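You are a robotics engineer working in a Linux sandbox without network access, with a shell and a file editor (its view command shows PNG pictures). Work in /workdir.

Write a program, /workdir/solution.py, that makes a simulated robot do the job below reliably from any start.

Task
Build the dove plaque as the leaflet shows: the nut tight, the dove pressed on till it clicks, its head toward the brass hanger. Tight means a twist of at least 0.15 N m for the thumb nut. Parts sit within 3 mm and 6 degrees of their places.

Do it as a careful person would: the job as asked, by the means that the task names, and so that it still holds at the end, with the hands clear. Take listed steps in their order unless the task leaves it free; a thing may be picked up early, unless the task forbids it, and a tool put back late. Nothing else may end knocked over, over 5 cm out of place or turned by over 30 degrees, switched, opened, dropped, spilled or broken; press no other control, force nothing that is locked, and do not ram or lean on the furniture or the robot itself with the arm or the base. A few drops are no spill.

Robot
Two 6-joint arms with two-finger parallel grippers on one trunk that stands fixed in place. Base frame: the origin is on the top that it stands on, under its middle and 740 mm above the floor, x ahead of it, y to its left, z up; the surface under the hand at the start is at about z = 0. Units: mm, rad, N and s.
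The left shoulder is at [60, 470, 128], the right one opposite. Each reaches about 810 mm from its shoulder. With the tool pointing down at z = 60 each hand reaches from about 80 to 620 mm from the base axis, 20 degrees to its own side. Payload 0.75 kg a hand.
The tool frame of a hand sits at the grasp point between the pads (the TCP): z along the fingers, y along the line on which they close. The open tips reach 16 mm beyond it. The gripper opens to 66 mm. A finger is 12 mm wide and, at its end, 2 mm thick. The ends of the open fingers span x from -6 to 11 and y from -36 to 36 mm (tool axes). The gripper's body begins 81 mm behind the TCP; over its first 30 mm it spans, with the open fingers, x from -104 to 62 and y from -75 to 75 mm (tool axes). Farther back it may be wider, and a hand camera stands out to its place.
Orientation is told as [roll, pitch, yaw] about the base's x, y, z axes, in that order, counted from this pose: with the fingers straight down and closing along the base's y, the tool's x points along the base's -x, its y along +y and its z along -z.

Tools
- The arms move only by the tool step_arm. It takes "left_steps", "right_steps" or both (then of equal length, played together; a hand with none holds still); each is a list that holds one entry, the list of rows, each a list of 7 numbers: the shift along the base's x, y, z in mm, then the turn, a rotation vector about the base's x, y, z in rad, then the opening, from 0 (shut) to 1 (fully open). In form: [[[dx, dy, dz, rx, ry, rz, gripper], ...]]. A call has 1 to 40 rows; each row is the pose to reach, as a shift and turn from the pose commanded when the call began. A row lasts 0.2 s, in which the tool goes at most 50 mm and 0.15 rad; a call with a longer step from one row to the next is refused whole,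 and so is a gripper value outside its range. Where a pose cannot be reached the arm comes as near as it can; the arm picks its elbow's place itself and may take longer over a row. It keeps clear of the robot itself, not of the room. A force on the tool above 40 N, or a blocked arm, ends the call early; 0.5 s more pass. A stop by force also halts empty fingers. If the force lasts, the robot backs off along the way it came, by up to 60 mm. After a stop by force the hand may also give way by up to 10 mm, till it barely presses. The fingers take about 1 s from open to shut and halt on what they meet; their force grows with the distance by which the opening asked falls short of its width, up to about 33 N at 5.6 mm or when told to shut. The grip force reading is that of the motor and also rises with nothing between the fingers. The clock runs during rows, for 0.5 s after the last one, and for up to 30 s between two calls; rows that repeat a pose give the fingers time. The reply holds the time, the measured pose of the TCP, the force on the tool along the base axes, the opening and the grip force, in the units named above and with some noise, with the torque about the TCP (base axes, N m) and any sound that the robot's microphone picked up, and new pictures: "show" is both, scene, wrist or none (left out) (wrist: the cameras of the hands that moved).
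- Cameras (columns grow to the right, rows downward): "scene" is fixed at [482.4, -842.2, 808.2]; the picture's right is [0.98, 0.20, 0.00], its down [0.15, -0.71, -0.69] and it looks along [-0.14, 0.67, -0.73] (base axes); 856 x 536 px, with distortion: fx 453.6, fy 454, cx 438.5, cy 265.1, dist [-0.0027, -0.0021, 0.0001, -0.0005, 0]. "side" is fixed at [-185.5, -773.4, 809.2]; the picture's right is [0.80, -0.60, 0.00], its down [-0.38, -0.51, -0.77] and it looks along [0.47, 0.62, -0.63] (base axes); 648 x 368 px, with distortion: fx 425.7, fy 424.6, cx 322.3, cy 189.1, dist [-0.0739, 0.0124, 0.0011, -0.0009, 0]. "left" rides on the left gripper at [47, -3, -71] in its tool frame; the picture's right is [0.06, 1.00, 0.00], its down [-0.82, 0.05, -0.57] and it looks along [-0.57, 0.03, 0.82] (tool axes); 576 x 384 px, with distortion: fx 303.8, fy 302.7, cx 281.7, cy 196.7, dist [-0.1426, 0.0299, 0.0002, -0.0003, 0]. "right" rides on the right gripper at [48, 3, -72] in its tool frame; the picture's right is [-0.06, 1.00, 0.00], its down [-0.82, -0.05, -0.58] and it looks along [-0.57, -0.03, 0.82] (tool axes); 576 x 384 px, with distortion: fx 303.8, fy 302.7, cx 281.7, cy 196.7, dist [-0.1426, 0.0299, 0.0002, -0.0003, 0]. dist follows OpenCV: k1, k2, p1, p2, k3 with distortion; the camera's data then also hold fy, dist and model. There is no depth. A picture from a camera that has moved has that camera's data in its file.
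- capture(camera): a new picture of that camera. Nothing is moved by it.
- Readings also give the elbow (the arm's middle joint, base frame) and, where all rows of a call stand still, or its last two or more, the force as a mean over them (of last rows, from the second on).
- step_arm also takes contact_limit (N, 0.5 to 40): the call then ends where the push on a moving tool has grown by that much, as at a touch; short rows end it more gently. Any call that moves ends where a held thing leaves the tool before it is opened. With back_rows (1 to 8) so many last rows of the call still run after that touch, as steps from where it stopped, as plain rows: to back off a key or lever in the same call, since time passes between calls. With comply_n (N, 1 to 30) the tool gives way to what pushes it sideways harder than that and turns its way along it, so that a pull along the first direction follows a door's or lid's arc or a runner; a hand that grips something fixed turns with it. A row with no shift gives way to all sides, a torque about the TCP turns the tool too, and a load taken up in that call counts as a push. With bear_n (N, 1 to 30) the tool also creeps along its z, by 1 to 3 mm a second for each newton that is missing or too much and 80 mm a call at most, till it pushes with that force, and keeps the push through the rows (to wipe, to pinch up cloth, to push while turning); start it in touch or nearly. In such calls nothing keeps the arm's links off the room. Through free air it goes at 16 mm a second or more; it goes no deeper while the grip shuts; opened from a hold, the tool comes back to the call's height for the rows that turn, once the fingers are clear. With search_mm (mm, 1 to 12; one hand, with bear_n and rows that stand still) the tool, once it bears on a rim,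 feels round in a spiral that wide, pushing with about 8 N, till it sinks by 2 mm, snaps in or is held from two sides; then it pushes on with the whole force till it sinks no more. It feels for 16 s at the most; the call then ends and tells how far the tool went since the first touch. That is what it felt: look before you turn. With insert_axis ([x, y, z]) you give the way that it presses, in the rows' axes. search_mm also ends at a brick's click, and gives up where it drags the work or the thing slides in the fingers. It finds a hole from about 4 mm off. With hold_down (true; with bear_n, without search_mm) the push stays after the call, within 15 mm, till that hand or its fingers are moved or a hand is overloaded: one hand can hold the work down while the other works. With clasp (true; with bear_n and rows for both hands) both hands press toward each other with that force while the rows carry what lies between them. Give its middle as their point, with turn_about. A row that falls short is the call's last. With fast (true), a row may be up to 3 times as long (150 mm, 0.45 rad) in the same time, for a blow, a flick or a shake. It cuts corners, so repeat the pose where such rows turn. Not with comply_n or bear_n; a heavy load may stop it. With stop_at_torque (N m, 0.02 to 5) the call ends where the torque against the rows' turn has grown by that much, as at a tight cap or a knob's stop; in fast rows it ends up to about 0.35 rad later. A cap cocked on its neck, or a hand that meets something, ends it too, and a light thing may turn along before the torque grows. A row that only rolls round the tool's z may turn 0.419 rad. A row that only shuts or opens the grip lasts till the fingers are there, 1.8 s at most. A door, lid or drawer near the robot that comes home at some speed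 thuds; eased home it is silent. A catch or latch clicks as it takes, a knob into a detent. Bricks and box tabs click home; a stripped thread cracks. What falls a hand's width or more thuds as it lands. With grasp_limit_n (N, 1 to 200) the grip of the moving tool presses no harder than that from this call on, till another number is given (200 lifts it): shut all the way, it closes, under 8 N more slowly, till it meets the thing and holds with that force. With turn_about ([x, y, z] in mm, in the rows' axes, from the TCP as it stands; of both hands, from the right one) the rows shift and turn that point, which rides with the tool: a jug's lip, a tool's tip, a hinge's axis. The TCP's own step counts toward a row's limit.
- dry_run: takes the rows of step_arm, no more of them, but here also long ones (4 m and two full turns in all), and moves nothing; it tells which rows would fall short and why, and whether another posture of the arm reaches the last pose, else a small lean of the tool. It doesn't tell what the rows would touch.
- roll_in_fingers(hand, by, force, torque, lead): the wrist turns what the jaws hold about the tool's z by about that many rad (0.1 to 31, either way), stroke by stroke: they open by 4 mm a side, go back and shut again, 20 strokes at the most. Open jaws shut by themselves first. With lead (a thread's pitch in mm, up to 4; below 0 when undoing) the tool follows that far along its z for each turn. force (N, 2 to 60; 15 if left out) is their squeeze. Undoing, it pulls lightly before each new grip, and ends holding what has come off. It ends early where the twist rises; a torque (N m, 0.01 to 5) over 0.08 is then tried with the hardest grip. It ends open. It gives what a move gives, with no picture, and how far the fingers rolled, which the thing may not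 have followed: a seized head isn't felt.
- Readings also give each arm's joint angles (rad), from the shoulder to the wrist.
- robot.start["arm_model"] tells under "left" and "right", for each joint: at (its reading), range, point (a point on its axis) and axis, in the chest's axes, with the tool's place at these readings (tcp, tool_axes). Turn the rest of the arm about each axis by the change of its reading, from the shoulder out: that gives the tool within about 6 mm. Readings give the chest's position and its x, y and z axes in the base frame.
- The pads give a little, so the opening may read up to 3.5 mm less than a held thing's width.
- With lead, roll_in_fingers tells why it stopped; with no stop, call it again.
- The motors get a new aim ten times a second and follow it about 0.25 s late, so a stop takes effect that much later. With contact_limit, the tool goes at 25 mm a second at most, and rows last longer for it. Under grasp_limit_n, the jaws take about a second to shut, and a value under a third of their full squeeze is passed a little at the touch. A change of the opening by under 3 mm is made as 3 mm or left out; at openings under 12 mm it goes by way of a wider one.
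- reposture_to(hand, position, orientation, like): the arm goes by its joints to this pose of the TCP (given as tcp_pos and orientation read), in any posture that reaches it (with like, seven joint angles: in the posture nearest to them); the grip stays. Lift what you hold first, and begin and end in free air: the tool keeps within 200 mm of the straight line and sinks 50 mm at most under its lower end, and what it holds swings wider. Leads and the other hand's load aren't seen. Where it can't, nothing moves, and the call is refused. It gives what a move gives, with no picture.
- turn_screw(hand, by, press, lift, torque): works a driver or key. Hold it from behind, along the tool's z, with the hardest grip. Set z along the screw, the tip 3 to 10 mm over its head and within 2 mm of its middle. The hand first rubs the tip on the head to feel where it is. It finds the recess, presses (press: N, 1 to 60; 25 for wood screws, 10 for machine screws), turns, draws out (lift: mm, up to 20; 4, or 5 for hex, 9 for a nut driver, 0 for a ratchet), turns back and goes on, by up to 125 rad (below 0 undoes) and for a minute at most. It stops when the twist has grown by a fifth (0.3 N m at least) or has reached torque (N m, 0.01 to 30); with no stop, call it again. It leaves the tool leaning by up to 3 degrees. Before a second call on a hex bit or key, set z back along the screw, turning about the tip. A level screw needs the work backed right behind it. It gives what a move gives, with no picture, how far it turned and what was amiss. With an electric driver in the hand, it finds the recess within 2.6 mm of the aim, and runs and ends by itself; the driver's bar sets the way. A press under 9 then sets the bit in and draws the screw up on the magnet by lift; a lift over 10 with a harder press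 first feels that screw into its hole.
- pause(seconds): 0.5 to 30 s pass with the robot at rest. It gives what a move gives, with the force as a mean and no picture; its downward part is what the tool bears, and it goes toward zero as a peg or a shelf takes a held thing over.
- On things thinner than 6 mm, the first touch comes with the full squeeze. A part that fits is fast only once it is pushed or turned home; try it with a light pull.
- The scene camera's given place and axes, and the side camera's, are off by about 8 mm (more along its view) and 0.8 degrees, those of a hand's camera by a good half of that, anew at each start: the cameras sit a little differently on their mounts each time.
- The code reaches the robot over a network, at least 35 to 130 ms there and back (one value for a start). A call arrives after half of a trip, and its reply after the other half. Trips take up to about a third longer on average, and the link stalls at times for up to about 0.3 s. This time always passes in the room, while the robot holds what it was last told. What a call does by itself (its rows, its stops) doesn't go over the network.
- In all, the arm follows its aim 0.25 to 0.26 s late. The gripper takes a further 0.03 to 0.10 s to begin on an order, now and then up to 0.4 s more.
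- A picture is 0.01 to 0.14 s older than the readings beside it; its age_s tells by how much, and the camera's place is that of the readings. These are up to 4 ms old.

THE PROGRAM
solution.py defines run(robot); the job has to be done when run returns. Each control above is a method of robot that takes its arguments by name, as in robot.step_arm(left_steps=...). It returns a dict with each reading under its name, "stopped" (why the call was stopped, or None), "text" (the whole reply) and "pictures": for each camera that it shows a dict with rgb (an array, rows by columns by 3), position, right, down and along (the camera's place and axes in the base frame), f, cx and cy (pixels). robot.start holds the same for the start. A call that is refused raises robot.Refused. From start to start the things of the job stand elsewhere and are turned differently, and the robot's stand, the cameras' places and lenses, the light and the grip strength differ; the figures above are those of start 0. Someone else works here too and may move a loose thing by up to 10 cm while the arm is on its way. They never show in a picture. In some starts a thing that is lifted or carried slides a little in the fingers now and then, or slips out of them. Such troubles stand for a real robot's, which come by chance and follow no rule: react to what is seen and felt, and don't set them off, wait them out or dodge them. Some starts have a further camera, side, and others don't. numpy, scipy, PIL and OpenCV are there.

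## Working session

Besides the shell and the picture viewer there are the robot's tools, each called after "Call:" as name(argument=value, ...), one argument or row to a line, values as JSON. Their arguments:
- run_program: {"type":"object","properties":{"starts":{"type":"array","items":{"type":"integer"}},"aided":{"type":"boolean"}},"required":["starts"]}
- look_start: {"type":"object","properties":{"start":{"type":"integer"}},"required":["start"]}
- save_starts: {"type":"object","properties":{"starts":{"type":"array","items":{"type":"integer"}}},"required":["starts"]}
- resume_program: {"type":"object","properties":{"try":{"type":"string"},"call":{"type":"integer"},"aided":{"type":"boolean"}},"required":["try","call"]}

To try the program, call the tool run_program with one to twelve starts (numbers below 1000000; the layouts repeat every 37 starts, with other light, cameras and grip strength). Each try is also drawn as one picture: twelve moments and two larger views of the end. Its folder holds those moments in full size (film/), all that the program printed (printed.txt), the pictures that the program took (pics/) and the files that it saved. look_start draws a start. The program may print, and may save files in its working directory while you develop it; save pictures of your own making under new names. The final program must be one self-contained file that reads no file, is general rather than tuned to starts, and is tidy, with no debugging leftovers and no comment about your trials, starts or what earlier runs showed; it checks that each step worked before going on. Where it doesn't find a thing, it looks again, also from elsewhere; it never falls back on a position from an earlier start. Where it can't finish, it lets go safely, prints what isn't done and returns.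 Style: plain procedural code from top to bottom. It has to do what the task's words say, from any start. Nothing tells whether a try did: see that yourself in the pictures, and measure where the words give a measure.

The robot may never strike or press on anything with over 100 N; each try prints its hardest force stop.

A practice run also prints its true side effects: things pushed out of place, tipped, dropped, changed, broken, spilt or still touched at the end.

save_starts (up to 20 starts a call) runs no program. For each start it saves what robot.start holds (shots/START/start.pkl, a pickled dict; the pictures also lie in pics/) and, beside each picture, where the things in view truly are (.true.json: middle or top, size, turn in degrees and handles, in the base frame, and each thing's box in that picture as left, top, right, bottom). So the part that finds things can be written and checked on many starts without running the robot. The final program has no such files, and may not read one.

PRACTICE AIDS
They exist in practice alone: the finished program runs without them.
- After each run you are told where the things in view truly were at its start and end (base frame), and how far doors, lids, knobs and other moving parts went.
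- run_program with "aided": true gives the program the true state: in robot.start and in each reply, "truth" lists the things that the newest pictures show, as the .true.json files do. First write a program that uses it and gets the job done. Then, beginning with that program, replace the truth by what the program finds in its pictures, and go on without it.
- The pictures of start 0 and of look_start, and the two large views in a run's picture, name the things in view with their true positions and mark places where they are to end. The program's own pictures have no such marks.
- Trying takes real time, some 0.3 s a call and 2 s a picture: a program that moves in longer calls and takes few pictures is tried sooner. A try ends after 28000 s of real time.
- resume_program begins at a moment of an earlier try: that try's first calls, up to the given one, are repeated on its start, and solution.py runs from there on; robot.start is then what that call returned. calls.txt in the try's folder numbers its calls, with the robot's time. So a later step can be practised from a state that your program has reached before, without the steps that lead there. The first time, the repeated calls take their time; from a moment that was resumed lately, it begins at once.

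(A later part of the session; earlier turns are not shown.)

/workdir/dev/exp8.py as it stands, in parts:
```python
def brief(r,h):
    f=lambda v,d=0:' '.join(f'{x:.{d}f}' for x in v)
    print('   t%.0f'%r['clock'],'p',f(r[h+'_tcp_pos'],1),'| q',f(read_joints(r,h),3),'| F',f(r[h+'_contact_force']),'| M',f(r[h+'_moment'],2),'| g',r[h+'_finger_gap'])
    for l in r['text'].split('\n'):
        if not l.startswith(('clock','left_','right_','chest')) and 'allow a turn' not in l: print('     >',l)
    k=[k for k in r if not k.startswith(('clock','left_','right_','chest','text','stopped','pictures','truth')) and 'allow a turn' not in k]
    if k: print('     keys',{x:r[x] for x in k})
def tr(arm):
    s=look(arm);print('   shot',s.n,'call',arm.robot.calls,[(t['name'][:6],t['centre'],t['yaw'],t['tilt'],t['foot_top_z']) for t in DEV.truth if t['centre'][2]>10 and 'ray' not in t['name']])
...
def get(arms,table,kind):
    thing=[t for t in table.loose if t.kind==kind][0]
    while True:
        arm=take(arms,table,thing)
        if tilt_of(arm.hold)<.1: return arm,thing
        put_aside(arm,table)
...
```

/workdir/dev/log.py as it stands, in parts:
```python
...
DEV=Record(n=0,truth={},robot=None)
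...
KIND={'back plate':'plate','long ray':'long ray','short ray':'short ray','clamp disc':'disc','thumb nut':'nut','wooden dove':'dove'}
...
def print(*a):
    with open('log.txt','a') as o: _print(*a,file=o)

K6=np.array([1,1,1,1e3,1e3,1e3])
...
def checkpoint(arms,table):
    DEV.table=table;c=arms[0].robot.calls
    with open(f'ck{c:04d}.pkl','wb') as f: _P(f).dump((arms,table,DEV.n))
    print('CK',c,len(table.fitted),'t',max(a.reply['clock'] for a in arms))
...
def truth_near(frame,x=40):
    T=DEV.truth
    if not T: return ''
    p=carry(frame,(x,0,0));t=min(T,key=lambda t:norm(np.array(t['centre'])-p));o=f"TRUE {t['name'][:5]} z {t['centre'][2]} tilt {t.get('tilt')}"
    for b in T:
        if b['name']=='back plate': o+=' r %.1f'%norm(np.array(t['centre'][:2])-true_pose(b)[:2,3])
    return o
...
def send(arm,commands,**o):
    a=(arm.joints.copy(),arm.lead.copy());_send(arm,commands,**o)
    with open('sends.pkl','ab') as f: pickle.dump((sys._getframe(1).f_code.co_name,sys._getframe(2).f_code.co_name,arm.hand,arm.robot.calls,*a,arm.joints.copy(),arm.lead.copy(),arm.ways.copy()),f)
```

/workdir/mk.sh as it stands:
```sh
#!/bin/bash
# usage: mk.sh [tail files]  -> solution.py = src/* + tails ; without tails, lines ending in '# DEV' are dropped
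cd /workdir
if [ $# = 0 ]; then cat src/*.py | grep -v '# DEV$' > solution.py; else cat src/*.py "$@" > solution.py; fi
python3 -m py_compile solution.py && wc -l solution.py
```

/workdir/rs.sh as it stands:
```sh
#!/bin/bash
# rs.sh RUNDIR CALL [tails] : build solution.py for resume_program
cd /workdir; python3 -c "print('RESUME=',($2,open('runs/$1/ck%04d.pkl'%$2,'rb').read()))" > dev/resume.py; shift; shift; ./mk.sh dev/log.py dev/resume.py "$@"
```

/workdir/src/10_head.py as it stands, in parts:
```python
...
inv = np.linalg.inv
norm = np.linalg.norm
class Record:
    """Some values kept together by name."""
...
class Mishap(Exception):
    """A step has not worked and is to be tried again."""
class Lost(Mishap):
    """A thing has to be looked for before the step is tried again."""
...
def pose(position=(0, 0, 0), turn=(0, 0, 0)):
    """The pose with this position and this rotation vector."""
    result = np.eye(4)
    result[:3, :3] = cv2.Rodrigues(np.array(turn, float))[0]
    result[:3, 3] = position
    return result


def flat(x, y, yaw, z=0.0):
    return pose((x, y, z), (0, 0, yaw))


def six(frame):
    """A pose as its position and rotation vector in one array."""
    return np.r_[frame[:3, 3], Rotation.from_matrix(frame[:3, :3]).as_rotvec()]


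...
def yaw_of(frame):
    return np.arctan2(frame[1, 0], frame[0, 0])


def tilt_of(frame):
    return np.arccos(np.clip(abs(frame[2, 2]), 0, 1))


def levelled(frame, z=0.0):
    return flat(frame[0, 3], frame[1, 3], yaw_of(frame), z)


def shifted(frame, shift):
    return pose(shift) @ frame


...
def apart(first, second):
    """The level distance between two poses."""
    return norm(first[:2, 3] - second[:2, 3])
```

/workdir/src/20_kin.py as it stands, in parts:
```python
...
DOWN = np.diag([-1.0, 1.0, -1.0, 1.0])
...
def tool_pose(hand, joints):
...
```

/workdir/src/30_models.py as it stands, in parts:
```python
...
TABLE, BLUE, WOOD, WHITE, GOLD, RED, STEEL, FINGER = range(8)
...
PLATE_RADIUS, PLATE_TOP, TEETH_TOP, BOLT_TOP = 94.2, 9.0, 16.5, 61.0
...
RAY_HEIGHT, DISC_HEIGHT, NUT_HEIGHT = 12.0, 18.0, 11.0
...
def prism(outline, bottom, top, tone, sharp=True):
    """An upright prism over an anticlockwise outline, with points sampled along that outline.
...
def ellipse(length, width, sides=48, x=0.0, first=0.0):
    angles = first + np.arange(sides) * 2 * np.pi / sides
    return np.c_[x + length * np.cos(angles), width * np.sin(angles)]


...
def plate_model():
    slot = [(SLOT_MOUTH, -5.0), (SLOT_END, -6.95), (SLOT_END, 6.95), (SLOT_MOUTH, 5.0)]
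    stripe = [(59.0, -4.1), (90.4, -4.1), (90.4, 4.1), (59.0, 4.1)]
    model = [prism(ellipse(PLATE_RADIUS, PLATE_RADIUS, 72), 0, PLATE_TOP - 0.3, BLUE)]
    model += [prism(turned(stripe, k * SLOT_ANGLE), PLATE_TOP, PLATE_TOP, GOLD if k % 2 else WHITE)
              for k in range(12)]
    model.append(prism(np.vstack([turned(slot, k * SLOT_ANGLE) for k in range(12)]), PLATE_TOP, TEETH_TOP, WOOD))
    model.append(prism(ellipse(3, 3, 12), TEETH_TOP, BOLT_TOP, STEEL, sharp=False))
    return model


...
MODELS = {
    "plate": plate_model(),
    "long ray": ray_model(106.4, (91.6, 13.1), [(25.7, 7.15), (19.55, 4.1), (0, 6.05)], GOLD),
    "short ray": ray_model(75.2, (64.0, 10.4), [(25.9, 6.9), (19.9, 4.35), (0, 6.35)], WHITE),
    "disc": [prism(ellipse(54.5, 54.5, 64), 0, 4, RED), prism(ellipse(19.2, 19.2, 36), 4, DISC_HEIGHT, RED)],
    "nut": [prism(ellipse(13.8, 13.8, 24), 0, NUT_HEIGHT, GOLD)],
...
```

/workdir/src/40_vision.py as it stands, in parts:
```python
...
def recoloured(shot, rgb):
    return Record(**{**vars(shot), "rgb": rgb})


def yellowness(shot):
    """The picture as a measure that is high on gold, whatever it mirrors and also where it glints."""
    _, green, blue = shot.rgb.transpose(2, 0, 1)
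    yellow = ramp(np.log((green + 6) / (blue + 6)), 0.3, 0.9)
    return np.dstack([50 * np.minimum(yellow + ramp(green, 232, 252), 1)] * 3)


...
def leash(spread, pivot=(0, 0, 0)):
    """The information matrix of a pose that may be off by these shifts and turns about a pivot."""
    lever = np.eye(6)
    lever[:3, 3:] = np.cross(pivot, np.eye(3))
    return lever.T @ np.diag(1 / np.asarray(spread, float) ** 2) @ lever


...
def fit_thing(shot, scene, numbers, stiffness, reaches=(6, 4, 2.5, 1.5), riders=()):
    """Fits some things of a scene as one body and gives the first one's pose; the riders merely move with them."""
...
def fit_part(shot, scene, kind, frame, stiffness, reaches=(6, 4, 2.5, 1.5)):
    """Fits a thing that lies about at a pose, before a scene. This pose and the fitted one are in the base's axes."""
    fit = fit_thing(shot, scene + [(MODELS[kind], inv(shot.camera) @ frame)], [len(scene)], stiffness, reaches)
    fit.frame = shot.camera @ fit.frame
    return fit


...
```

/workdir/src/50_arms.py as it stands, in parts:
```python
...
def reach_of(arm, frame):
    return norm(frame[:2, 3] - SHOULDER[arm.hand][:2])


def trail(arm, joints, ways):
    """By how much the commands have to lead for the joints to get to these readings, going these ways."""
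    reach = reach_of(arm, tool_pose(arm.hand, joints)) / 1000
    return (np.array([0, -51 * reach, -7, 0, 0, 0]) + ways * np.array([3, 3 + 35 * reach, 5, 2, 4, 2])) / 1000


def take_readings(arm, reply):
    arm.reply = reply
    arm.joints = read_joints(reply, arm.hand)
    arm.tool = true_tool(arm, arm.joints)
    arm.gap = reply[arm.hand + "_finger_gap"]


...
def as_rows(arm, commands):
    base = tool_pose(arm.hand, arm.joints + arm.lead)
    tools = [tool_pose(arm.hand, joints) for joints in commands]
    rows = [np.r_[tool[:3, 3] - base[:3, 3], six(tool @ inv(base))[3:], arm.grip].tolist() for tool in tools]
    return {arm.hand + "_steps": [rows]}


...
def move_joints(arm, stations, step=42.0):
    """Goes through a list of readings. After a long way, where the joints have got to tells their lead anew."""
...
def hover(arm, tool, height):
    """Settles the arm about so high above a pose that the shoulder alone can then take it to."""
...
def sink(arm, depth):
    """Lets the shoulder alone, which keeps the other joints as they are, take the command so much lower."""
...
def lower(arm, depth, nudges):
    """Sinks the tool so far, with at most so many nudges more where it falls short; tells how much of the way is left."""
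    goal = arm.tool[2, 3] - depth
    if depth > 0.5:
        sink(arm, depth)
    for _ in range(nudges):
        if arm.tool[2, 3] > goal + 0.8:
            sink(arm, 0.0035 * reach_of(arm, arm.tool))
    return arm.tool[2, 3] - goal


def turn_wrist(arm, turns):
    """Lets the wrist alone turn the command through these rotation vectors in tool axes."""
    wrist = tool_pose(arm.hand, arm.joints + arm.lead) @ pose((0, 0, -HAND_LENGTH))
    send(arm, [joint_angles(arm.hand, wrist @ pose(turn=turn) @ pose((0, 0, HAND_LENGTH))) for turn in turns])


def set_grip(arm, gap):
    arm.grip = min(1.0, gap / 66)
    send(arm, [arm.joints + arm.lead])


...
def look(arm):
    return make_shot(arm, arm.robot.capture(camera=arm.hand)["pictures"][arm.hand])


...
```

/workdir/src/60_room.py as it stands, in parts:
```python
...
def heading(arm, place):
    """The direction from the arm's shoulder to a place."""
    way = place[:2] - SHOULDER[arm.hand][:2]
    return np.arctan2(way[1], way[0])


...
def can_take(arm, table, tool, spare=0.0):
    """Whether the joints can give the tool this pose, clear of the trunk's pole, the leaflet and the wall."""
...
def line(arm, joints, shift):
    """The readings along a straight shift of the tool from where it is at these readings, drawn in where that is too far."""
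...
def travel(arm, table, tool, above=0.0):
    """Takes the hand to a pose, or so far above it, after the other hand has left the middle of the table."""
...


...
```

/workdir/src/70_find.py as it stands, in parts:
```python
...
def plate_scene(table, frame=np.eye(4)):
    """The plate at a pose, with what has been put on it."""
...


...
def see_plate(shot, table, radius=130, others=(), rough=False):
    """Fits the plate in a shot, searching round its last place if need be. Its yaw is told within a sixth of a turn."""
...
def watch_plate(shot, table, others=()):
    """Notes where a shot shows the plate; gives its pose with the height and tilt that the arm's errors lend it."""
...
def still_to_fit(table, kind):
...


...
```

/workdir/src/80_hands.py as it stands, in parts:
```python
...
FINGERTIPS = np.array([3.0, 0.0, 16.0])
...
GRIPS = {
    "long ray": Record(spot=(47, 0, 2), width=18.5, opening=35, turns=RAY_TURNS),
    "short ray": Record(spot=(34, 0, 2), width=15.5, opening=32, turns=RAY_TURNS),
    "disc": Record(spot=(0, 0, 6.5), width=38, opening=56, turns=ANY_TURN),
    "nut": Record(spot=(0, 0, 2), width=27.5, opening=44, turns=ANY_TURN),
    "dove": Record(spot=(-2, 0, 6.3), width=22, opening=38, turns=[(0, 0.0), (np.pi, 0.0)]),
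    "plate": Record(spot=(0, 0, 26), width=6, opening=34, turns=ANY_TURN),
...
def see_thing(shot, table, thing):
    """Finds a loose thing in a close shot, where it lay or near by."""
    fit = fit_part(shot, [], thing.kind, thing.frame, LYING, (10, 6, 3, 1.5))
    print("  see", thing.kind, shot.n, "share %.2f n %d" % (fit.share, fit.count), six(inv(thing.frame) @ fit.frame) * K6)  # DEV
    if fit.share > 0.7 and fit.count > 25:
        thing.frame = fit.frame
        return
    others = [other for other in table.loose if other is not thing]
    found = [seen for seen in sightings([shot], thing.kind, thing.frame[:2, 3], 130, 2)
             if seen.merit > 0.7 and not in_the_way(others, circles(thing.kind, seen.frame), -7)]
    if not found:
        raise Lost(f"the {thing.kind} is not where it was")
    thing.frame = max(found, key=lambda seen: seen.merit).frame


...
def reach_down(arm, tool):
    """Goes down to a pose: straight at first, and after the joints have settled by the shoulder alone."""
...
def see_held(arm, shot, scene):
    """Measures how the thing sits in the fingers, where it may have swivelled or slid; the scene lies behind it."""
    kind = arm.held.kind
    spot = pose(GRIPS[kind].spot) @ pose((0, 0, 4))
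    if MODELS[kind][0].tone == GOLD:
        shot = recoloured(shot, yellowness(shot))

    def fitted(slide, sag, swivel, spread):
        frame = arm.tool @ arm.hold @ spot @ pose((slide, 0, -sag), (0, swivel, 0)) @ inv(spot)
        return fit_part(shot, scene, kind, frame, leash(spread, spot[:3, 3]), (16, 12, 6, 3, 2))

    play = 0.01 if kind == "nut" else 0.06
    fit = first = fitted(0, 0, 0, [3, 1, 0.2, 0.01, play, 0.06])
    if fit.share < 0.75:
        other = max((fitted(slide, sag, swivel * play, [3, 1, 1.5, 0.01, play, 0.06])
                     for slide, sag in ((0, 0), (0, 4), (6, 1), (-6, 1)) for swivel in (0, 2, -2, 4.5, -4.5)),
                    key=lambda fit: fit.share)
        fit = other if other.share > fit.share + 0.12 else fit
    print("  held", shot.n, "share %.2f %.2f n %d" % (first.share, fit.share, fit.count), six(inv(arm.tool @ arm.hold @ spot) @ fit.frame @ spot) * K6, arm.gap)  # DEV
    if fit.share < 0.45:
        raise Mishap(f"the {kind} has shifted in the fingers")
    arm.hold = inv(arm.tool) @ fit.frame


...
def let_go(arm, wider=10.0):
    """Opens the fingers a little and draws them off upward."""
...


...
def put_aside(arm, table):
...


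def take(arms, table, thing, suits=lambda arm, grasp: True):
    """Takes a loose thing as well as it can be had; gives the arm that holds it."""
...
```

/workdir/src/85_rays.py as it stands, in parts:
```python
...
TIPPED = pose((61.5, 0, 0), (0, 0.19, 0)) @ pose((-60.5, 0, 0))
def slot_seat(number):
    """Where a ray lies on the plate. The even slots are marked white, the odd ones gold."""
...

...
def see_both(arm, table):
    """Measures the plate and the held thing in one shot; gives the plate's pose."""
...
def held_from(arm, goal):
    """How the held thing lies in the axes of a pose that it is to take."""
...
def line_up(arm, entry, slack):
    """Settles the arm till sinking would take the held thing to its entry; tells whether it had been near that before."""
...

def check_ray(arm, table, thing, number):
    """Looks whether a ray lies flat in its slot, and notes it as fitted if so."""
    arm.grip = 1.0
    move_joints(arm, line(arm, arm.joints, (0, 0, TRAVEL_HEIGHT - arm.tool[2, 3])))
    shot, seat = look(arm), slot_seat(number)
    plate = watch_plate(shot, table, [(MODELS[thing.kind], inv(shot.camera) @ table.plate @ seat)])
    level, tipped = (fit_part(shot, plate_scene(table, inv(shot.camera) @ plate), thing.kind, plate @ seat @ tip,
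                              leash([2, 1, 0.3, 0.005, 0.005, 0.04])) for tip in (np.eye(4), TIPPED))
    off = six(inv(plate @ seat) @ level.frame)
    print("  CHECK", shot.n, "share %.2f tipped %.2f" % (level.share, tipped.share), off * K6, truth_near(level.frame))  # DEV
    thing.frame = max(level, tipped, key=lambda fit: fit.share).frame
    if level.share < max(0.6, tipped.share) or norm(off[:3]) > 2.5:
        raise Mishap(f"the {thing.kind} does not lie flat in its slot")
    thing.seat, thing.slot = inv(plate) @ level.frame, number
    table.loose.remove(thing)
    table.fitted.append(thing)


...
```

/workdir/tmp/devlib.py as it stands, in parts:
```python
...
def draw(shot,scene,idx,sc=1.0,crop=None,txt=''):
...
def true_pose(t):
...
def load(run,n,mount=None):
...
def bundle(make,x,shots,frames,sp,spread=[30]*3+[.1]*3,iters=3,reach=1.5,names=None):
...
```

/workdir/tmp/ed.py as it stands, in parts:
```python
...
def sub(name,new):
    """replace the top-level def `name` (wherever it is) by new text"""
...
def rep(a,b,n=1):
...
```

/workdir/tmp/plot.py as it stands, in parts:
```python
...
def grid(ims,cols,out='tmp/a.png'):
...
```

View /workdir/tmp/a.png

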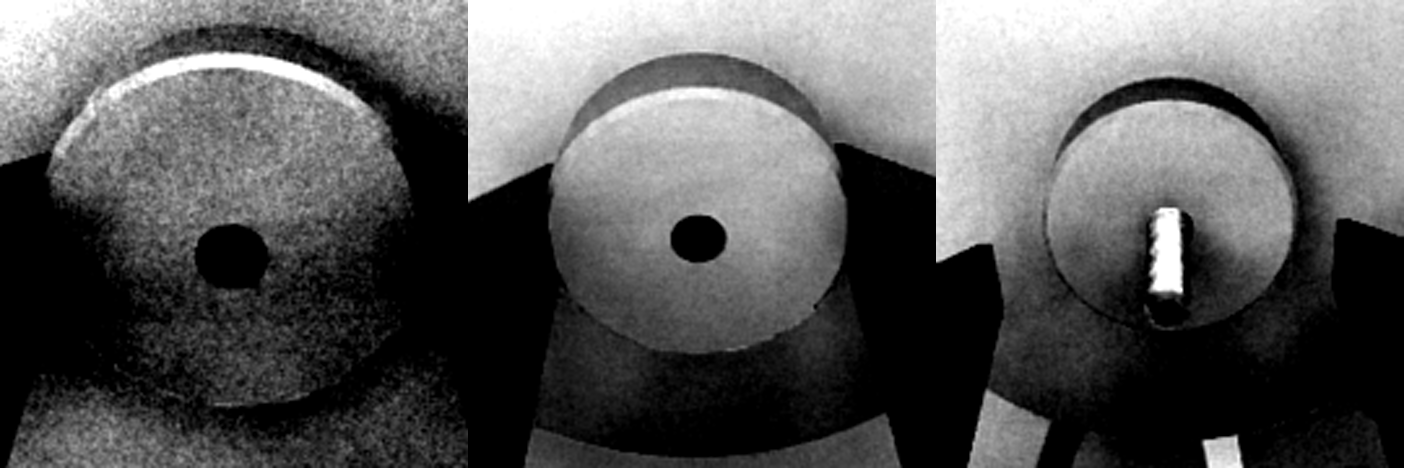

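```bash
cd /workdir && cat >> tmp/d2.py <<'E'
mk=lambda x:[prism(ellipse(x[0],x[0],64),0,x[1],RED),prism(ellipse(x[2],x[2],36),x[1],x[3],RED),prism(ellipse(x[4],x[4],16),x[5],x[5],FINGER)]
F=[f@pose((0,0,-1.6)) for f in F]
x=bundle(mk,[55,6,19.5,17.5,3.5,19],S,F,[.01,.01,2,3,1,2],iters=4,reach=3,names='R h r H hole Hh'.split())
x=bundle(mk,x,S,F,[.01,.01,2,3,1,2],iters=4,reach=1.5,names='R h r H hole Hh'.split())
for s,f in zip(S,F): print(s.n,six(s.camera@f)[:3],s.gap)
ims=[draw(S[i],[(mk(x),F[i])],[0],2,(190,60,380,260)) for i in (0,7)]
S=[];F=[]
for n in (40,41,42,43,46,49,50,39):
    s=load('runs/018_start7',n)
    f=inv(s.mount)@load('runs/018_start7',41).hold if s.held else inv(s.camera)@flat(415,-334.4,0)
    if n>42:
        pl=fit_thing(s,[(MODELS['plate'],inv(s.camera)@s.plate),(MODELS['disc'],inv(s.camera)@s.plate@pose((0,0,18)))],[0],leash([20]*3+[.05]*3),(25,20,12,6,3,2),riders=[1]);f=pl.frame@pose((0,0,44.5));print(n,pl.share)
    S.append(s);F.append(f)
mk=lambda x:[prism(ellipse(x[0],x[0],24),0,11,GOLD),prism(ellipse(x[1],x[1],16),11.02,11.02,FINGER)]
for s,f in zip(S,F):
    o=[]
    for y in (0,1):
        g=fit_thing(recoloured(s,yellowness(s)) if y else s,[(mk([13.8,3])[:1],f)],[0],leash([3,3,3,.01,.01,.01]),(8,6,3,2));o+=['%.2f'%g.share,six(inv(f)@g.frame)[:3]]
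    print(s.n,*o)
    if s.n in(40,42,43,50): ims.append(draw(s,[(mk([13.8,3]),f)],[0],2,(190,60,380,260)))
grid(ims,3)
E
python3 tmp/d2.py
```

```text
rms 0.28 share 0.93
R=55.00(0.01) h=6.00(0.01) r=19.58(0.03) H=18.18(0.11) hole=3.54(0.03) Hh=19.66(0.13)
rms 0.20 share 0.92
R=55.00(0.01) h=6.00(0.01) r=19.58(0.03) H=18.06(0.12) hole=3.54(0.03) Hh=19.60(0.14)
35 [284.54 -18.82  64.06] 36.0
36 [221.03   1.92  70.48] 36.0
37 [218.8   -0.21  52.53] 36.0
38 [220.36   0.95  17.34] 45.8
35 [282.29 -18.22  70.87] 35.7
36 [220.84   1.72  69.73] 35.7
39 [224.51   2.54  16.76] 45.8
35 [311.22 -20.    68.14] 38.8
34 [ 370.64 -548.05    1.29] 65.5
34 [ 613.68 -375.35    0.85] 66.0
43 0.9877750611246944
46 0.9618138424821002
49 0.9895287958115183
50 0.9821782178217822
40 0.96 [-1.58 -0.26  2.75] 0.67 [ 0.11  0.06 -0.21]
41 0.94 [-1.51 -0.28  2.67] 0.71 [ 0.06  0.12 -0.19]
42 0.92 [-1.56 -0.31  2.75] 0.92 [-0.74 -0.1   1.59]
43 0.95 [-0.19 -0.03  0.21] 0.68 [ 0.5  -1.23 -1.93]
46 0.95 [0.04 0.37 0.98] 0.62 [-0.3  -0.96 -1.12]
49 0.97 [-0.    0.1   0.24] 0.47 [-0.58 -2.36 -2.64]
50 0.67 [-0.11 -0.    0.19] 0.68 [ 0.22 -0.99 -2.45]
39 1.00 [ 0.05 -0.03  0.59] 0.99 [ 0.72  0.2  -0.96]
```

View /workdir/tmp/a.png

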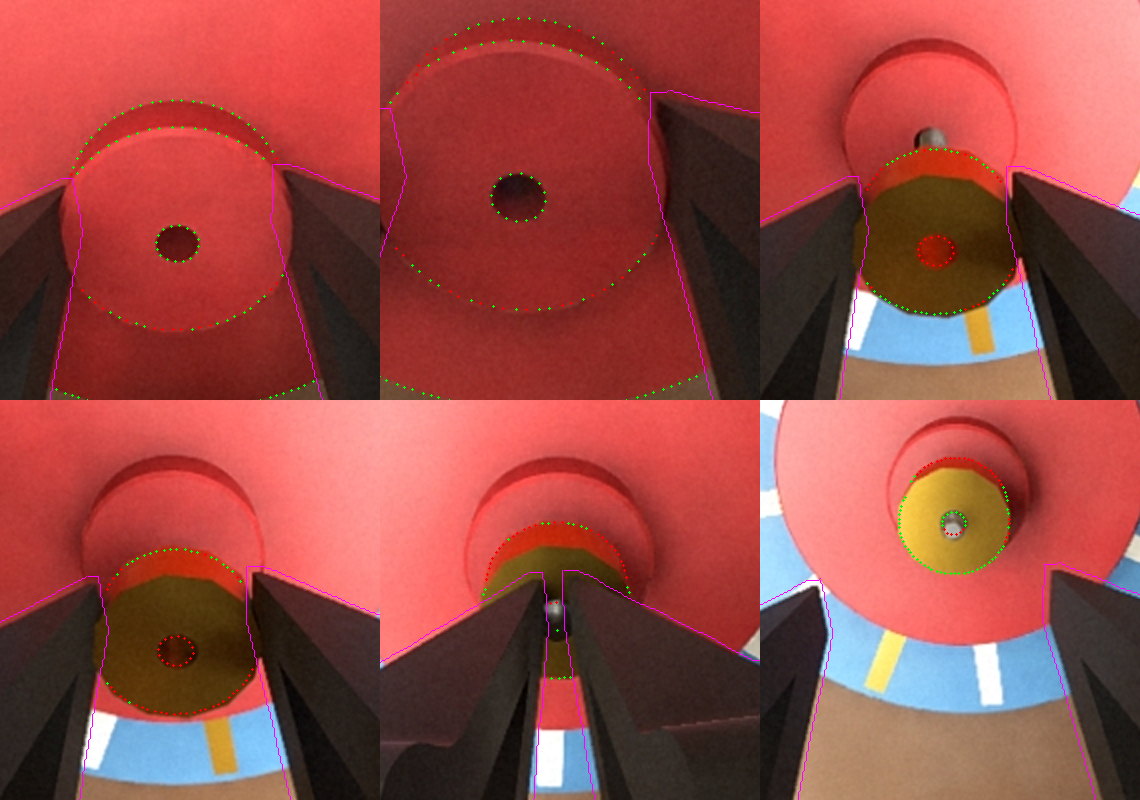

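```bash
cd /workdir && cat > tmp/d3.py <<'E'
exec(open('/workdir/tmp/devlib.py').read())
hang=lambda x:[prism(ellipse(x[0],x[0],24),0,3,GOLD),prism(ellipse(x[1],x[1],16),3.02,3.02,TABLE)]
S=[];F=[];P=[]
for r in ('018_start7','018_start10','016_start0','016_start1'):
  for n in list(range(16,30))+([40,41,50,49] if r=='018_start7' else []):
    s=load('runs/'+r,n);tp=[t for t in s.truth if 'plate' in t['name']]
    if not tp: continue
    t=Record(plate=true_pose(tp[0]),fitted=[Record(kind='disc',seat=pose((0,0,18)))] if n>35 else []);f=see_plate(s,t,rough=True)
    if not f: continue
    g=fit_thing(s,[(hang([15,7]),f.frame@pose((123,0,0)))],[0],leash([3,3,.1,.001,.001,.001]),(6,4,2))
    if g.share>.7 and g.count>35: S.append(s);F.append(g.frame);P.append(f.frame)
x=bundle(hang,[15,7],S,F,[2,2],spread=[3,3,.1,.001,.001,.001],names=['R','r']);print(len(S))
o=np.array([six(inv(p)@f)[:3] for p,f in zip(P,F)]);print(o.mean(0),o.std(0))
import json
print(sorted(round([t for t in json.load(open(f'shots/{i}/pics/000_scene.true.json'))['things'] if 'plate' in t['name']][0]['yaw']+90) for i in range(37)))
E
python3 tmp/d3.py; head -c 300 shots/0/pics/000_scene.true.json
```

```text
rms 0.31 share 0.84
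R=15.27(0.06) r=6.93(0.07)
31
[123.39   0.14  -0.  ] [1.02 1.06 0.  ]
[-87, -34, -30, -16, -14, -14, -13, -12, -12, -11, -10, -10, -10, -9, -8, -4, -3, 0, 2, 3, 5, 5, 10, 10, 11, 13, 14, 87, 92, 114, 163, 169, 174, 175, 176, 186, 270]
{"time_s": 0.0, "things": [{"name": "back plate", "centre": [394.0, 15.0, 31.0], "size": [190.0, 234.0, 61.0], "yaw": -100.0, "tilt": 0, "foot_top_z": [0.0, 61.0], "box": [427, 210, 517, 263]}, {"name": "long ray", "centre": [169.0, 149.0, 6.0], "size": [107.0, 27.0, 12.0], "yaw": -10.0, "tilt": 0, 
```

```bash
cd /workdir && python3 - <<'E'
exec(open('tmp/ed.py').read())
rep('''[prism(ellipse(54.5, 54.5, 64), 0, 4, RED), prism(ellipse(19.2, 19.2, 36), 4, DISC_HEIGHT, RED)],''',
'''[prism(ellipse(55, 55, 64), 0, 6.4, RED), prism(ellipse(19.6, 19.6, 36), 6.4, 18.5, RED),
             prism(ellipse(3.5, 3.5, 16), 20, 20, FINGER)],
    "hanger": [prism(ellipse(15.3, 15.3, 24, x=123.4), 0, 3, GOLD), prism(ellipse(7, 7, 16, x=123.4), 3.1, 3.1, TABLE)],''')
rep('prism(ellipse(3, 3, 12), TEETH_TOP','prism(ellipse(2.8, 2.8, 12), TEETH_TOP')
rep('if MODELS[kind][0].tone == GOLD:\n        shot =','if kind == "long ray":\n        shot =')
rep('''    if depth > 0.5:
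        sink(arm, depth)
''','''    if depth > 10:
        sink(arm, depth - 6)
    if arm.tool[2, 3] > goal + 0.5:
        sink(arm, min(arm.tool[2, 3] - goal, 10))
''')
rep('"disc": Record(spot=(0, 0, 6.5), width=38,','"disc": Record(spot=(0, 0, 9), width=38,')
rep('"dove": Record(spot=(-2, 0, 6.3), width=22, opening=38, turns=[(0, 0.0), (np.pi, 0.0)])','"dove": Record(spot=(0, 0, 6.3), width=22, opening=38, turns=[(np.pi, 0.0), (0, 0.3)])')
sub('check_ray','''def look_down(arm):
    """A shot with open fingers from straight above where the hand is."""
    arm.grip = 1.0
    move_joints(arm, line(arm, arm.joints, (0, 0, 55)))
    return look(arm)


def note_fitted(table, thing, seat):
    thing.seat = seat
    table.loose.remove(thing)
    table.fitted.append(thing)


def check_ray(arm, table, thing, number):
    """Looks whether a ray lies flat in its slot, and notes it as fitted if so."""
    shot, seat = look_down(arm), slot_seat(number)
    plate = watch_plate(shot, table, [(MODELS[thing.kind], inv(shot.camera) @ table.plate @ seat)])
    level, tipped = (fit_part(shot, plate_scene(table, inv(shot.camera) @ plate), thing.kind, plate @ seat @ tip,
                              leash([2, 1, 0.3, 0.005, 0.005, 0.04])) for tip in (np.eye(4), TIPPED))
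    off = six(inv(plate @ seat) @ level.frame)
    print("  CHECK", shot.n, "share %.2f tipped %.2f" % (level.share, tipped.share), off * K6, truth_near(level.frame))  # DEV
    thing.frame, thing.slot = max(level, tipped, key=lambda fit: fit.share).frame, number
    if level.share < max(0.6, tipped.share) or norm(off[:3]) > 2.5:
        raise Mishap(f"the {thing.kind} does not lie flat in its slot")
    note_fitted(table, thing, inv(plate) @ level.frame)
''')
E
cat > src/90_centre.py <<'E'
# ---------------------------------------------------------------- the disc, the nut and the dove

DISC_SEAT = PLATE_TOP + RAY_HEIGHT
NUT_SEAT = DISC_SEAT + DISC_HEIGHT
DOVE_SEAT = NUT_SEAT + NUT_HEIGHT
THREAD_TOP = 44.5
STROKE = 10 * np.pi / 6
TIGHT = 0.15


def take_upright(arms, table, kind, suits=lambda arm, grasp: True):
    """Takes the one thing of its kind with an upright hand, after laying it nearer if only a leaning hand reaches it."""
    things = [thing for thing in table.loose if thing.kind == kind]
    if not things:
        raise Lost(f"the {kind} is missing")
    for _ in range(3):
        arm = take(arms, table, things[0], lambda arm, grasp: tilt_of(grasp) > 0.1 or suits(arm, grasp))
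        if tilt_of(arm.hold) < 0.1:
            return arm, things[0]
        put_aside(arm, table)
    raise Mishap(f"the {kind} cannot be taken upright")


def facing(arm, table):
    """The yaw on the plate of a round held thing at which the wrist is not rolled."""
    return heading(arm, table.plate[:3, 3]) - yaw_of(table.plate) + yaw_of(DOWN @ arm.hold)


def over_bolt(arm, table, entry, aside):
    """Lines the held thing up over the bolt, after a look past it from so far aside; gives the plate's pose."""
    for _ in range(3):
        planned = table.plate
        view = shifted(planned @ entry @ inv(arm.hold), (0, 0, 0))
        view = max((view @ pose((0, side * aside, 0)) for side in (1, -1)),
                   key=lambda tool: (can_take(arm, table, tool), tool[0, 3] - 3 * reach_of(arm, tool)))
        travel(arm, table, view, above=16)
        hover(arm, view, 11)
        plate = see_both(arm, table)
        if not can_take(arm, table, plate @ entry @ inv(arm.hold)) or tilt_of(arm.hold) > 0.15:
            break
        if apart(plate, planned) < 12:
            line_up(arm, plate @ entry, (0.4, 0.4))
            return plate
    raise Mishap(f"the {arm.held.kind} cannot be put on as it is held")


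def onto_bolt(arm, entry, depth):
    """Lowers the held thing so far over the bolt's end, feeling round for its hole where it lands beside that."""
    if lower(arm, held_from(arm, entry)[2] + depth, 1) > 1.5:
        print("  poked", held_from(arm, entry) * K6)  # DEV
        turn_wrist(arm, [(size * np.sin(k), size * np.cos(k), 0) for k, size in enumerate(np.linspace(0.004, 0.013, 30))]
                   + [(0, 0, 0)])
    print("  onto", held_from(arm, entry) * K6)  # DEV
    if held_from(arm, entry)[2] > 2 - depth:
        raise Mishap(f"the {arm.held.kind} did not go onto the bolt")


def see_on_bolt(shot, table, kind, seat):
    """Measures how a thing sits on the bolt; gives its pose on the plate, or None if it is not there."""
    below = Record(plate=table.plate, fitted=[thing for thing in table.fitted if thing.kind != kind])
    plate = watch_plate(shot, below, [(MODELS[kind], inv(shot.camera) @ table.plate @ seat)])
    table.plate = below.plate
    fit = fit_part(shot, plate_scene(below, inv(shot.camera) @ plate), kind, plate @ seat,
                   leash([0.5, 0.5, 5, 0.01, 0.01, 0.1]), (10, 6, 3, 1.5))
    print("  ON BOLT", kind, shot.n, "share %.2f" % fit.share, six(inv(plate) @ fit.frame) * K6, truth_of(kind))  # DEV
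    return inv(plate) @ fit.frame if fit.share > 0.55 and apart(fit.frame, plate) < 2.5 else None


def slip_on(arms, table, kind, height, aside):
    """Slips the disc or the nut down the bolt till it rests at that height."""
    arm, thing = take_upright(arms, table, kind)
    seat = flat(0, 0, facing(arm, table), height)
    plate = over_bolt(arm, table, levelled(seat, BOLT_TOP), aside)
    onto_bolt(arm, plate @ levelled(seat, BOLT_TOP), 5)
    move_joints(arm, line(arm, arm.joints, (0, 0, 3 - held_from(arm, plate @ seat)[2])), step=5)
    lower(arm, held_from(arm, plate @ seat)[2] - 0.5, 1)
    let_go(arm)
    seen = see_on_bolt(look_down(arm), table, kind, seat)
    if seen is None:
        raise Lost(f"the {kind} is not on the bolt")
    note_fitted(table, thing, seen)


def roll(arm, angle, pace=0.4, **options):
    """Turns the wrist alone by so much in each row; tells whether the torque ended that."""
    command = arm.joints + arm.lead
    path = [command + (0, 0, 0, 0, 0, part) for part in np.linspace(0, angle, int(abs(angle) / pace) + 2)[1:]]
    take_readings(arm, arm.robot.step_arm(**as_rows(arm, path), **options))
    arm.lead = np.zeros(6) if arm.reply["stopped"] else path[-1] - arm.joints
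    return bool(arm.reply["stopped"])


def ease(arm):
    """Takes the command back to where the joints are, so that the hand neither presses nor springs when it opens."""
    arm.ways = np.zeros(6)
    send(arm, [arm.joints + trail(arm, arm.joints, arm.ways)])


def press(arm, force):
    sink(arm, force * (reach_of(arm, arm.tool) / 500) ** 2)


def twist(arm):
    """The mean of some readings of the torque with which the wrist turns clockwise."""
    axis = tool_pose(arm.hand, arm.joints)[:3, 2]
    return -np.mean([arm.robot.pause(seconds=0.5)[arm.hand + "_moment"] @ axis for _ in range(5)])


def grip_nut(arm, table, nut):
    """Measures how high the nut sits and shuts the fingers on it, the wrist rolled back and in line with the bolt."""
    def grasp(plate):
        turn = heading(arm, plate[:3, 3]) - yaw_of(plate) + STROKE / 2
        return plate @ flat(0, 0, turn, NUT_SEAT + 5.5) @ DOWN @ pose((-0.8, 0, -FINGERTIPS[2]))

    arm.grip = GRIPS["nut"].opening / 66
    travel(arm, table, grasp(table.plate), above=45)
    shot = look(arm)
    seen = see_on_bolt(shot, table, "nut", nut.seat)
    if seen is None:
        raise Mishap("the nut was not made out on the bolt")
    nut.seat = seen
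    reach_down(arm, grasp(watch_plate(shot, table)))
    set_grip(arm, 0)
    if abs(arm.gap - GRIPS["nut"].width + 0.5) > 3:
        raise Mishap("the fingers did not shut on the nut")


E
cat >> dev/log.py <<'E'
def truth_of(kind):
    T=DEV.truth
    if not T: return ''
    o='';P=[b for b in T if b['name']=='back plate']
    for t in T:
        if KIND.get(t['name'])==kind and P:
            P=true_pose(P[0]);o=f"TRUE z {t['foot_top_z']} tilt {t['tilt']} plateyaw {np.degrees(yaw_of(P)):.0f} rel {six(inv(P)@true_pose(t))[[0,1,5]]*(1,1,57.3)}"
    return o
E
cat > dev/exp9.py <<'E'
def build(arms,table):
  global NUT_SEAT
  try:
    table.fitted[0].seat=pose((0,0,16.5))
    if still_to_fit(table,'nut'): slip_on(arms,table,'nut',THREAD_TOP,0)
    arm=arms[1];nut=table.fitted[-1];checkpoint(arms,table)
    for i in range(12):
        NUT_SEAT=min(39,nut.seat[2,3]-1)
        grip_nut(arm,table,nut);press(arm,10);y=yaw_of(table.plate)
        st=roll(arm,STROKE,.2,stop_at_torque=0.15);brief(arm.reply,arm.hand);print('tips',arm.tool[2,3]-16);ease(arm)
        if st: break
        let_go(arm)
    checkpoint(arms,table);tr(arm);press(arm,12)
    for i in range(25):
        roll(arm,.03);m=twist(arm);print('q6 %.3f lead %.1f mz %.3f'%(arm.joints[5],arm.lead[5]*1e3,m),arm.reply[arm.hand+'_contact_force'][2],arm.gap)
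        if m>.35: break
    tr(arm);ease(arm);let_go(arm);see_on_bolt(look_down(arm),table,'nut',nut.seat);checkpoint(arms,table)
  except Mishap as m: print('MISHAP',m)
E
sed -i '/^def over_bolt/,/^def build/{/^def build/!d}' dev/exp8.py; sed -i '/^def build/,$d' dev/exp8.py; cat dev/exp8.py | wc -l;  ./rs.sh 018_start7 117 dev/exp8.py dev/exp9.py
```

```text
9
1746 solution.py
```

Call:
resume_program(
  try="018_start7",
  call=117,
  aided=true,
)

```text
start 7: the program ran to its end; ended at 643 s after 271 calls; force stops 0; side effects: none; picture: runs/021_start7/film.png
truly, at the start (base frame, mm): back plate middle [432.0, -114.0, 31.0], turned -87.0 degrees; long ray middle [313.0, 90.0, 6.0], turned 55.0 degrees; long ray middle [204.0, 307.0, 6.0], turned 112.0 degrees; long ray middle [310.0, 257.0, 6.0], turned -8.0 degrees; long ray middle [449.0, 57.0, 6.0], turned -111.0 degrees; long ray middle [481.0, 152.0, 6.0], turned 2.0 degrees; long ray middle [380.0, 197.0, 6.0], turned 4.0 degrees; short ray middle [223.0, -229.0, 6.0], turned -137.0 degrees; short ray middle [91.0, -235.0, 6.0], turned 23.0 degrees; short ray middle [490.0, -413.0, 6.0], turned 75.0 degrees; short ray middle [235.0, -8.0, 6.0], turned -83.0 degrees; short ray middle [335.0, -358.0, 6.0], turned 140.0 degrees; short ray middle [639.0, -387.0, 6.0], turned 78.0 degrees; clamp disc middle [370.0, -544.0, 9.0], turned 105.0 degrees; thumb nut middle [413.0, -330.0, 6.0], turned 116.0 degrees; wooden dove middle [487.0, 361.0, 9.0], turned -149.0 degrees
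truly, at the end (base frame, mm): back plate middle [234.0, -6.0, 31.0], turned -141.0 degrees; long ray middle [202.0, 216.0, 6.0], turned 164.0 degrees; long ray middle [204.0, 307.0, 6.0], turned 112.0 degrees; long ray middle [310.0, 257.0, 6.0], turned -8.0 degrees; long ray middle [449.0, 57.0, 6.0], turned -111.0 degrees; long ray middle [481.0, 152.0, 6.0], turned 2.0 degrees; long ray middle [380.0, 197.0, 6.0], turned 4.0 degrees; short ray middle [223.0, -229.0, 6.0], turned -137.0 degrees; short ray middle [91.0, -235.0, 6.0], turned 23.0 degrees; short ray middle [490.0, -413.0, 6.0], turned 75.0 degrees; short ray middle [106.0, 178.0, 6.0], turned -171.0 degrees; short ray middle [335.0, -358.0, 6.0], turned 140.0 degrees; short ray middle [639.0, -387.0, 6.0], turned 78.0 degrees; clamp disc middle [220.0, 11.0, 26.0], turned 55.0 degrees; thumb nut middle [220.0, 11.0, 44.0], turned 125.0 degrees; wooden dove middle [487.0, 361.0, 9.0], turned -149.0 degrees
```

```bash
cd /workdir && cat runs/021_start7/log.txt | grep -v '^  plate' | cut -c1-230
```

```text
take nut right [ 415.23 -335.67    0.01    0.     -0.     -0.  ] tilt 0.00 call 117
  see nut 39 share 0.97 n 69 [  0.03   1.37   0.12  -0.11  -0.05 -23.59]
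  down [0.58 2.31 0.72]
  gap 26.9 [-0.13  2.18 -0.91]
  held 40 share 0.91 0.91 n 40 [-0.27 -0.02  0.02 -0.15 -0.1   8.41] 26.9
  miss [-0.04  0.9  -0.   -3.34  1.43  7.61] height 12.6
  miss [ 0.15 -0.39  0.    0.1  -1.59  1.11] height 10.8
  onto [-0.6  -0.35 -5.26 -4.21  8.92 -0.98]
  ON BOLT nut 41 share 0.97 [  -0.21    0.07   44.83   -0.59   -1.2  1035.58] TRUE z [45.0, 56.0] tilt 0 plateyaw -12 rel [ -0.56   0.32 177.01]
CK 136 2 t 279.4
  ON BOLT nut 42 share 0.99 [  -0.03    0.18   45.36   -0.69   -0.87 1035.83] TRUE z [45.0, 56.0] tilt 0 plateyaw -12 rel [ -0.56   0.32 177.01]
  down [-1.17 -1.27 -2.45]
   t296 p 218.8 -3.7 56.5 | q 1.218 0.566 1.321 0.063 1.274 2.707 | F -0 -6 9 | M 0.09 -0.06 0.10 | g 26.9
tips 39.033329336734326
  ON BOLT nut 43 share 0.99 [   0.01    0.25   44.94   -1.25   -0.84 1045.4 ] TRUE z [44.0, 55.0] tilt 0 plateyaw -12 rel [   0.63   -0.45 -122.01]
  down [ 1.1   1.22 -0.2 ]
   t321 p 218.4 1.5 58.8 | q 1.217 0.572 1.303 0.076 1.275 2.705 | F -2 -5 8 | M -0.12 0.02 0.09 | g 26.2
tips 41.16889318171828
  ON BOLT nut 44 share 0.99 [   0.09    0.28   44.13   -1.25   -1.   1066.17] TRUE z [43.0, 54.0] tilt 0 plateyaw -12 rel [ -0.56   0.32 -54.  ]
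  down [ 1.52 -0.55 -0.59]
   t346 p 219.1 -0.8 59.0 | q 1.216 0.571 1.305 0.073 1.282 2.702 | F 1 3 14 | M -0.31 0.07 0.13 | g 26.2
tips 41.403242084245505
  ON BOLT nut 45 share 1.00 [   0.      0.34   43.34   -1.77   -1.18 1080.22] TRUE z [42.0, 53.0] tilt 0 plateyaw -12 rel [0.42 0.52 8.  ]
  down [-0.77  0.39 -1.18]
   t370 p 219.1 -1.4 59.2 | q 1.216 0.567 1.311 0.072 1.278 2.700 | F 0 -2 12 | M 0.10 0.00 0.06 | g 26.2
tips 41.626325288886285
  ON BOLT nut 46 share 0.95 [   0.14    0.28   42.44   -1.36   -1.24 1096.05] TRUE z [42.0, 53.0] tilt 0 plateyaw -12 rel [ 0.42  0.52 69.01]
  down [-1.21  1.14 -1.22]
   t394 p 217.8 -0.6 58.8 | q 1.221 0.568 1.310 0.066 1.276 2.714 | F -1 -6 11 | M 0.17 0.01 0.05 | g 26.2
tips 41.303089271867975
  ON BOLT nut 47 share 0.96 [   0.14    0.32   41.75   -1.65   -1.56 1130.09] TRUE z [41.0, 52.0] tilt 0 plateyaw -12 rel [  0.42   0.52 129.01]
  down [-0.56  0.76  0.35]
   t422 p 217.6 0.1 60.0 | q 1.221 0.569 1.304 0.067 1.282 2.705 | F 0 1 12 | M -0.32 0.07 0.10 | g 26.2
tips 42.488508745632856
  ON BOLT nut 48 share 0.97 [   0.22    0.26   41.02   -1.64   -1.74 1148.71] TRUE z [40.0, 51.0] tilt 0 plateyaw -12 rel [  -0.56    0.32 -171.01]
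  down [-0.05  1.13 -0.16]
   t451 p 217.1 1.3 59.4 | q 1.224 0.572 1.301 0.064 1.281 2.713 | F -3 -11 9 | M 0.07 -0.05 0.10 | g 26.2
tips 41.92790501993652
  ON BOLT nut 49 share 0.97 [   0.21    0.27   40.21   -1.2    -1.87 1165.72] TRUE z [39.0, 50.0] tilt 0 plateyaw -12 rel [   0.63   -0.45 -111.01]
  down [-0.49  0.61 -0.25]
  [call 228 step_arm STOPPED: stopped in row 8 (right hand): the torque grew by the amount asked; the commanded pose is now the measured one ]
   t476 p 216.9 2.3 60.5 | q 1.218 0.573 1.297 0.083 1.283 -1.197 | F 1 2 0 | M -0.04 -0.03 -0.13 | g 26.2
     > stopped in row 8 (right hand): the torque grew by the amount asked; the commanded pose is now the measured one
tips 42.76213927106981
CK 229 2 t 476.3
   shot 50 call 230 [('back p', [239.0, 3.0, 32.0], -103.0, 0, [1.0, 63.0]), ('clamp ', [218.0, 8.0, 28.0], 93.0, 0, [19.0, 37.0]), ('thumb ', [218.0, 8.0, 46.0], 164.0, 0, [40.0, 51.0])]
q6 -1.205 lead 38.0 mz 0.256 3.7 26.2
q6 -1.178 lead 41.2 mz 0.274 4.7 26.2
q6 -1.146 lead 39.3 mz 0.282 3.4 26.2
q6 -1.111 lead 34.1 mz 0.259 5.2 26.2
q6 -1.079 lead 32.5 mz 0.256 5.0 26.2
q6 -1.051 lead 34.9 mz 0.250 4.2 26.2
q6 -1.025 lead 38.5 mz 0.255 4.6 26.2
q6 -0.997 lead 40.2 mz 0.243 4.0 26.2
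q6 -0.960 lead 33.9 mz 0.257 4.4 26.2
q6 -0.934 lead 37.0 mz 0.255 3.7 26.2
q6 -0.908 lead 41.8 mz 0.290 4.9 26.2
q6 -0.870 lead 33.2 mz 0.160 3.6 26.2
q6 -0.837 lead 30.9 mz 0.288 5.1 26.2
q6 -0.805 lead 28.0 mz 0.237 2.3 26.2
q6 -0.778 lead 31.7 mz 0.268 4.5 26.2
q6 -0.749 lead 32.0 mz 0.241 2.7 26.2
q6 -0.720 lead 33.3 mz 0.228 2.2 26.2
q6 -0.689 lead 32.1 mz 0.253 2.4 26.2
q6 -0.655 lead 28.8 mz 0.243 2.6 26.2
q6 -0.629 lead 32.2 mz 0.257 4.1 26.2
q6 -0.598 lead 31.7 mz 0.288 4.6 26.2
q6 -0.570 lead 33.1 mz 0.279 4.0 26.2
q6 -0.538 lead 31.4 mz 0.138 2.7 26.2
q6 -0.509 lead 31.9 mz 0.274 3.0 26.2
q6 -0.481 lead 33.9 mz 0.290 2.8 26.2
   shot 51 call 382 [('back p', [232.0, -8.0, 31.0], -142.0, 0, [0.0, 61.0]), ('clamp ', [219.0, 9.0, 26.0], 54.0, 0, [17.0, 35.0]), ('thumb ', [218.0, 9.0, 44.0], 124.0, 0, [39.0, 50.0])]
  ON BOLT nut 52 share 0.91 [  -0.32   -0.02   38.57   -2.18   -4.04 1157.48] TRUE z [39.0, 50.0] tilt 0 plateyaw -51 rel [ -0.02  -0.18 176.01]
CK 387 2 t 637.5
```

```bash
cd /workdir
cat > dev/exp9.py <<'E'
def build(arms,table):
  try:
    arm=arms[1];nut=table.fitted[-1];press(arm,22);brief(arm.reply,arm.hand)
    for i in range(8):
        roll(arm,-.015);print('q6 %.3f lead %.1f mz %.3f'%(arm.joints[5],arm.lead[5]*1e3,twist(arm)),arm.reply[arm.hand+'_contact_force'][2],arm.gap)
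    roll(arm,-.5);roll(arm,.2);tr(arm);press(arm,12)
    for i in range(36):
        roll(arm,.03);m=twist(arm);print('q6 %.3f lead %.1f mz %.3f'%(arm.joints[5],arm.lead[5]*1e3,m),arm.reply[arm.hand+'_contact_force'][2],arm.gap,[l for l in arm.reply['text'].split('\n') if not l.startswith(('clock','left','right','chest'))] or '')
    tr(arm);ease(arm);let_go(arm);see_on_bolt(look_down(arm),table,'nut',nut.seat);checkpoint(arms,table)
  except Mishap as m: print('MISHAP',m)
E
./rs.sh 021_start7 229 dev/exp8.py dev/exp9.py
```

```text
1738 solution.py
```

Call:
resume_program(
  try="021_start7",
  call=229,
  aided=true,
)

```text
start 7: the program ran to its end; ended at 764 s after 276 calls; force stops 0; side effects: none; picture: runs/022_start7/film.png
truly, at the start (base frame, mm): back plate middle [432.0, -114.0, 31.0], turned -87.0 degrees; long ray middle [313.0, 90.0, 6.0], turned 55.0 degrees; long ray middle [204.0, 307.0, 6.0], turned 112.0 degrees; long ray middle [310.0, 257.0, 6.0], turned -8.0 degrees; long ray middle [449.0, 57.0, 6.0], turned -111.0 degrees; long ray middle [481.0, 152.0, 6.0], turned 2.0 degrees; long ray middle [380.0, 197.0, 6.0], turned 4.0 degrees; short ray middle [223.0, -229.0, 6.0], turned -137.0 degrees; short ray middle [91.0, -235.0, 6.0], turned 23.0 degrees; short ray middle [490.0, -413.0, 6.0], turned 75.0 degrees; short ray middle [235.0, -8.0, 6.0], turned -83.0 degrees; short ray middle [335.0, -358.0, 6.0], turned 140.0 degrees; short ray middle [639.0, -387.0, 6.0], turned 78.0 degrees; clamp disc middle [370.0, -544.0, 9.0], turned 105.0 degrees; thumb nut middle [413.0, -330.0, 6.0], turned 116.0 degrees; wooden dove middle [487.0, 361.0, 9.0], turned -149.0 degrees
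truly, at the end (base frame, mm): back plate middle [240.0, 13.0, 31.0], turned -99.0 degrees; long ray middle [202.0, 216.0, 6.0], turned 164.0 degrees; long ray middle [204.0, 307.0, 6.0], turned 112.0 degrees; long ray middle [310.0, 257.0, 6.0], turned -8.0 degrees; long ray middle [449.0, 57.0, 6.0], turned -111.0 degrees; long ray middle [481.0, 152.0, 6.0], turned 2.0 degrees; long ray middle [380.0, 197.0, 6.0], turned 4.0 degrees; short ray middle [223.0, -229.0, 6.0], turned -137.0 degrees; short ray middle [91.0, -235.0, 6.0], turned 23.0 degrees; short ray middle [490.0, -413.0, 6.0], turned 75.0 degrees; short ray middle [106.0, 178.0, 6.0], turned -171.0 degrees; short ray middle [335.0, -358.0, 6.0], turned 140.0 degrees; short ray middle [639.0, -387.0, 6.0], turned 78.0 degrees; clamp disc middle [219.0, 17.0, 26.0], turned 97.0 degrees; thumb nut middle [219.0, 16.0, 44.0], turned 168.0 degrees; wooden dove middle [487.0, 361.0, 9.0], turned -149.0 degrees
```

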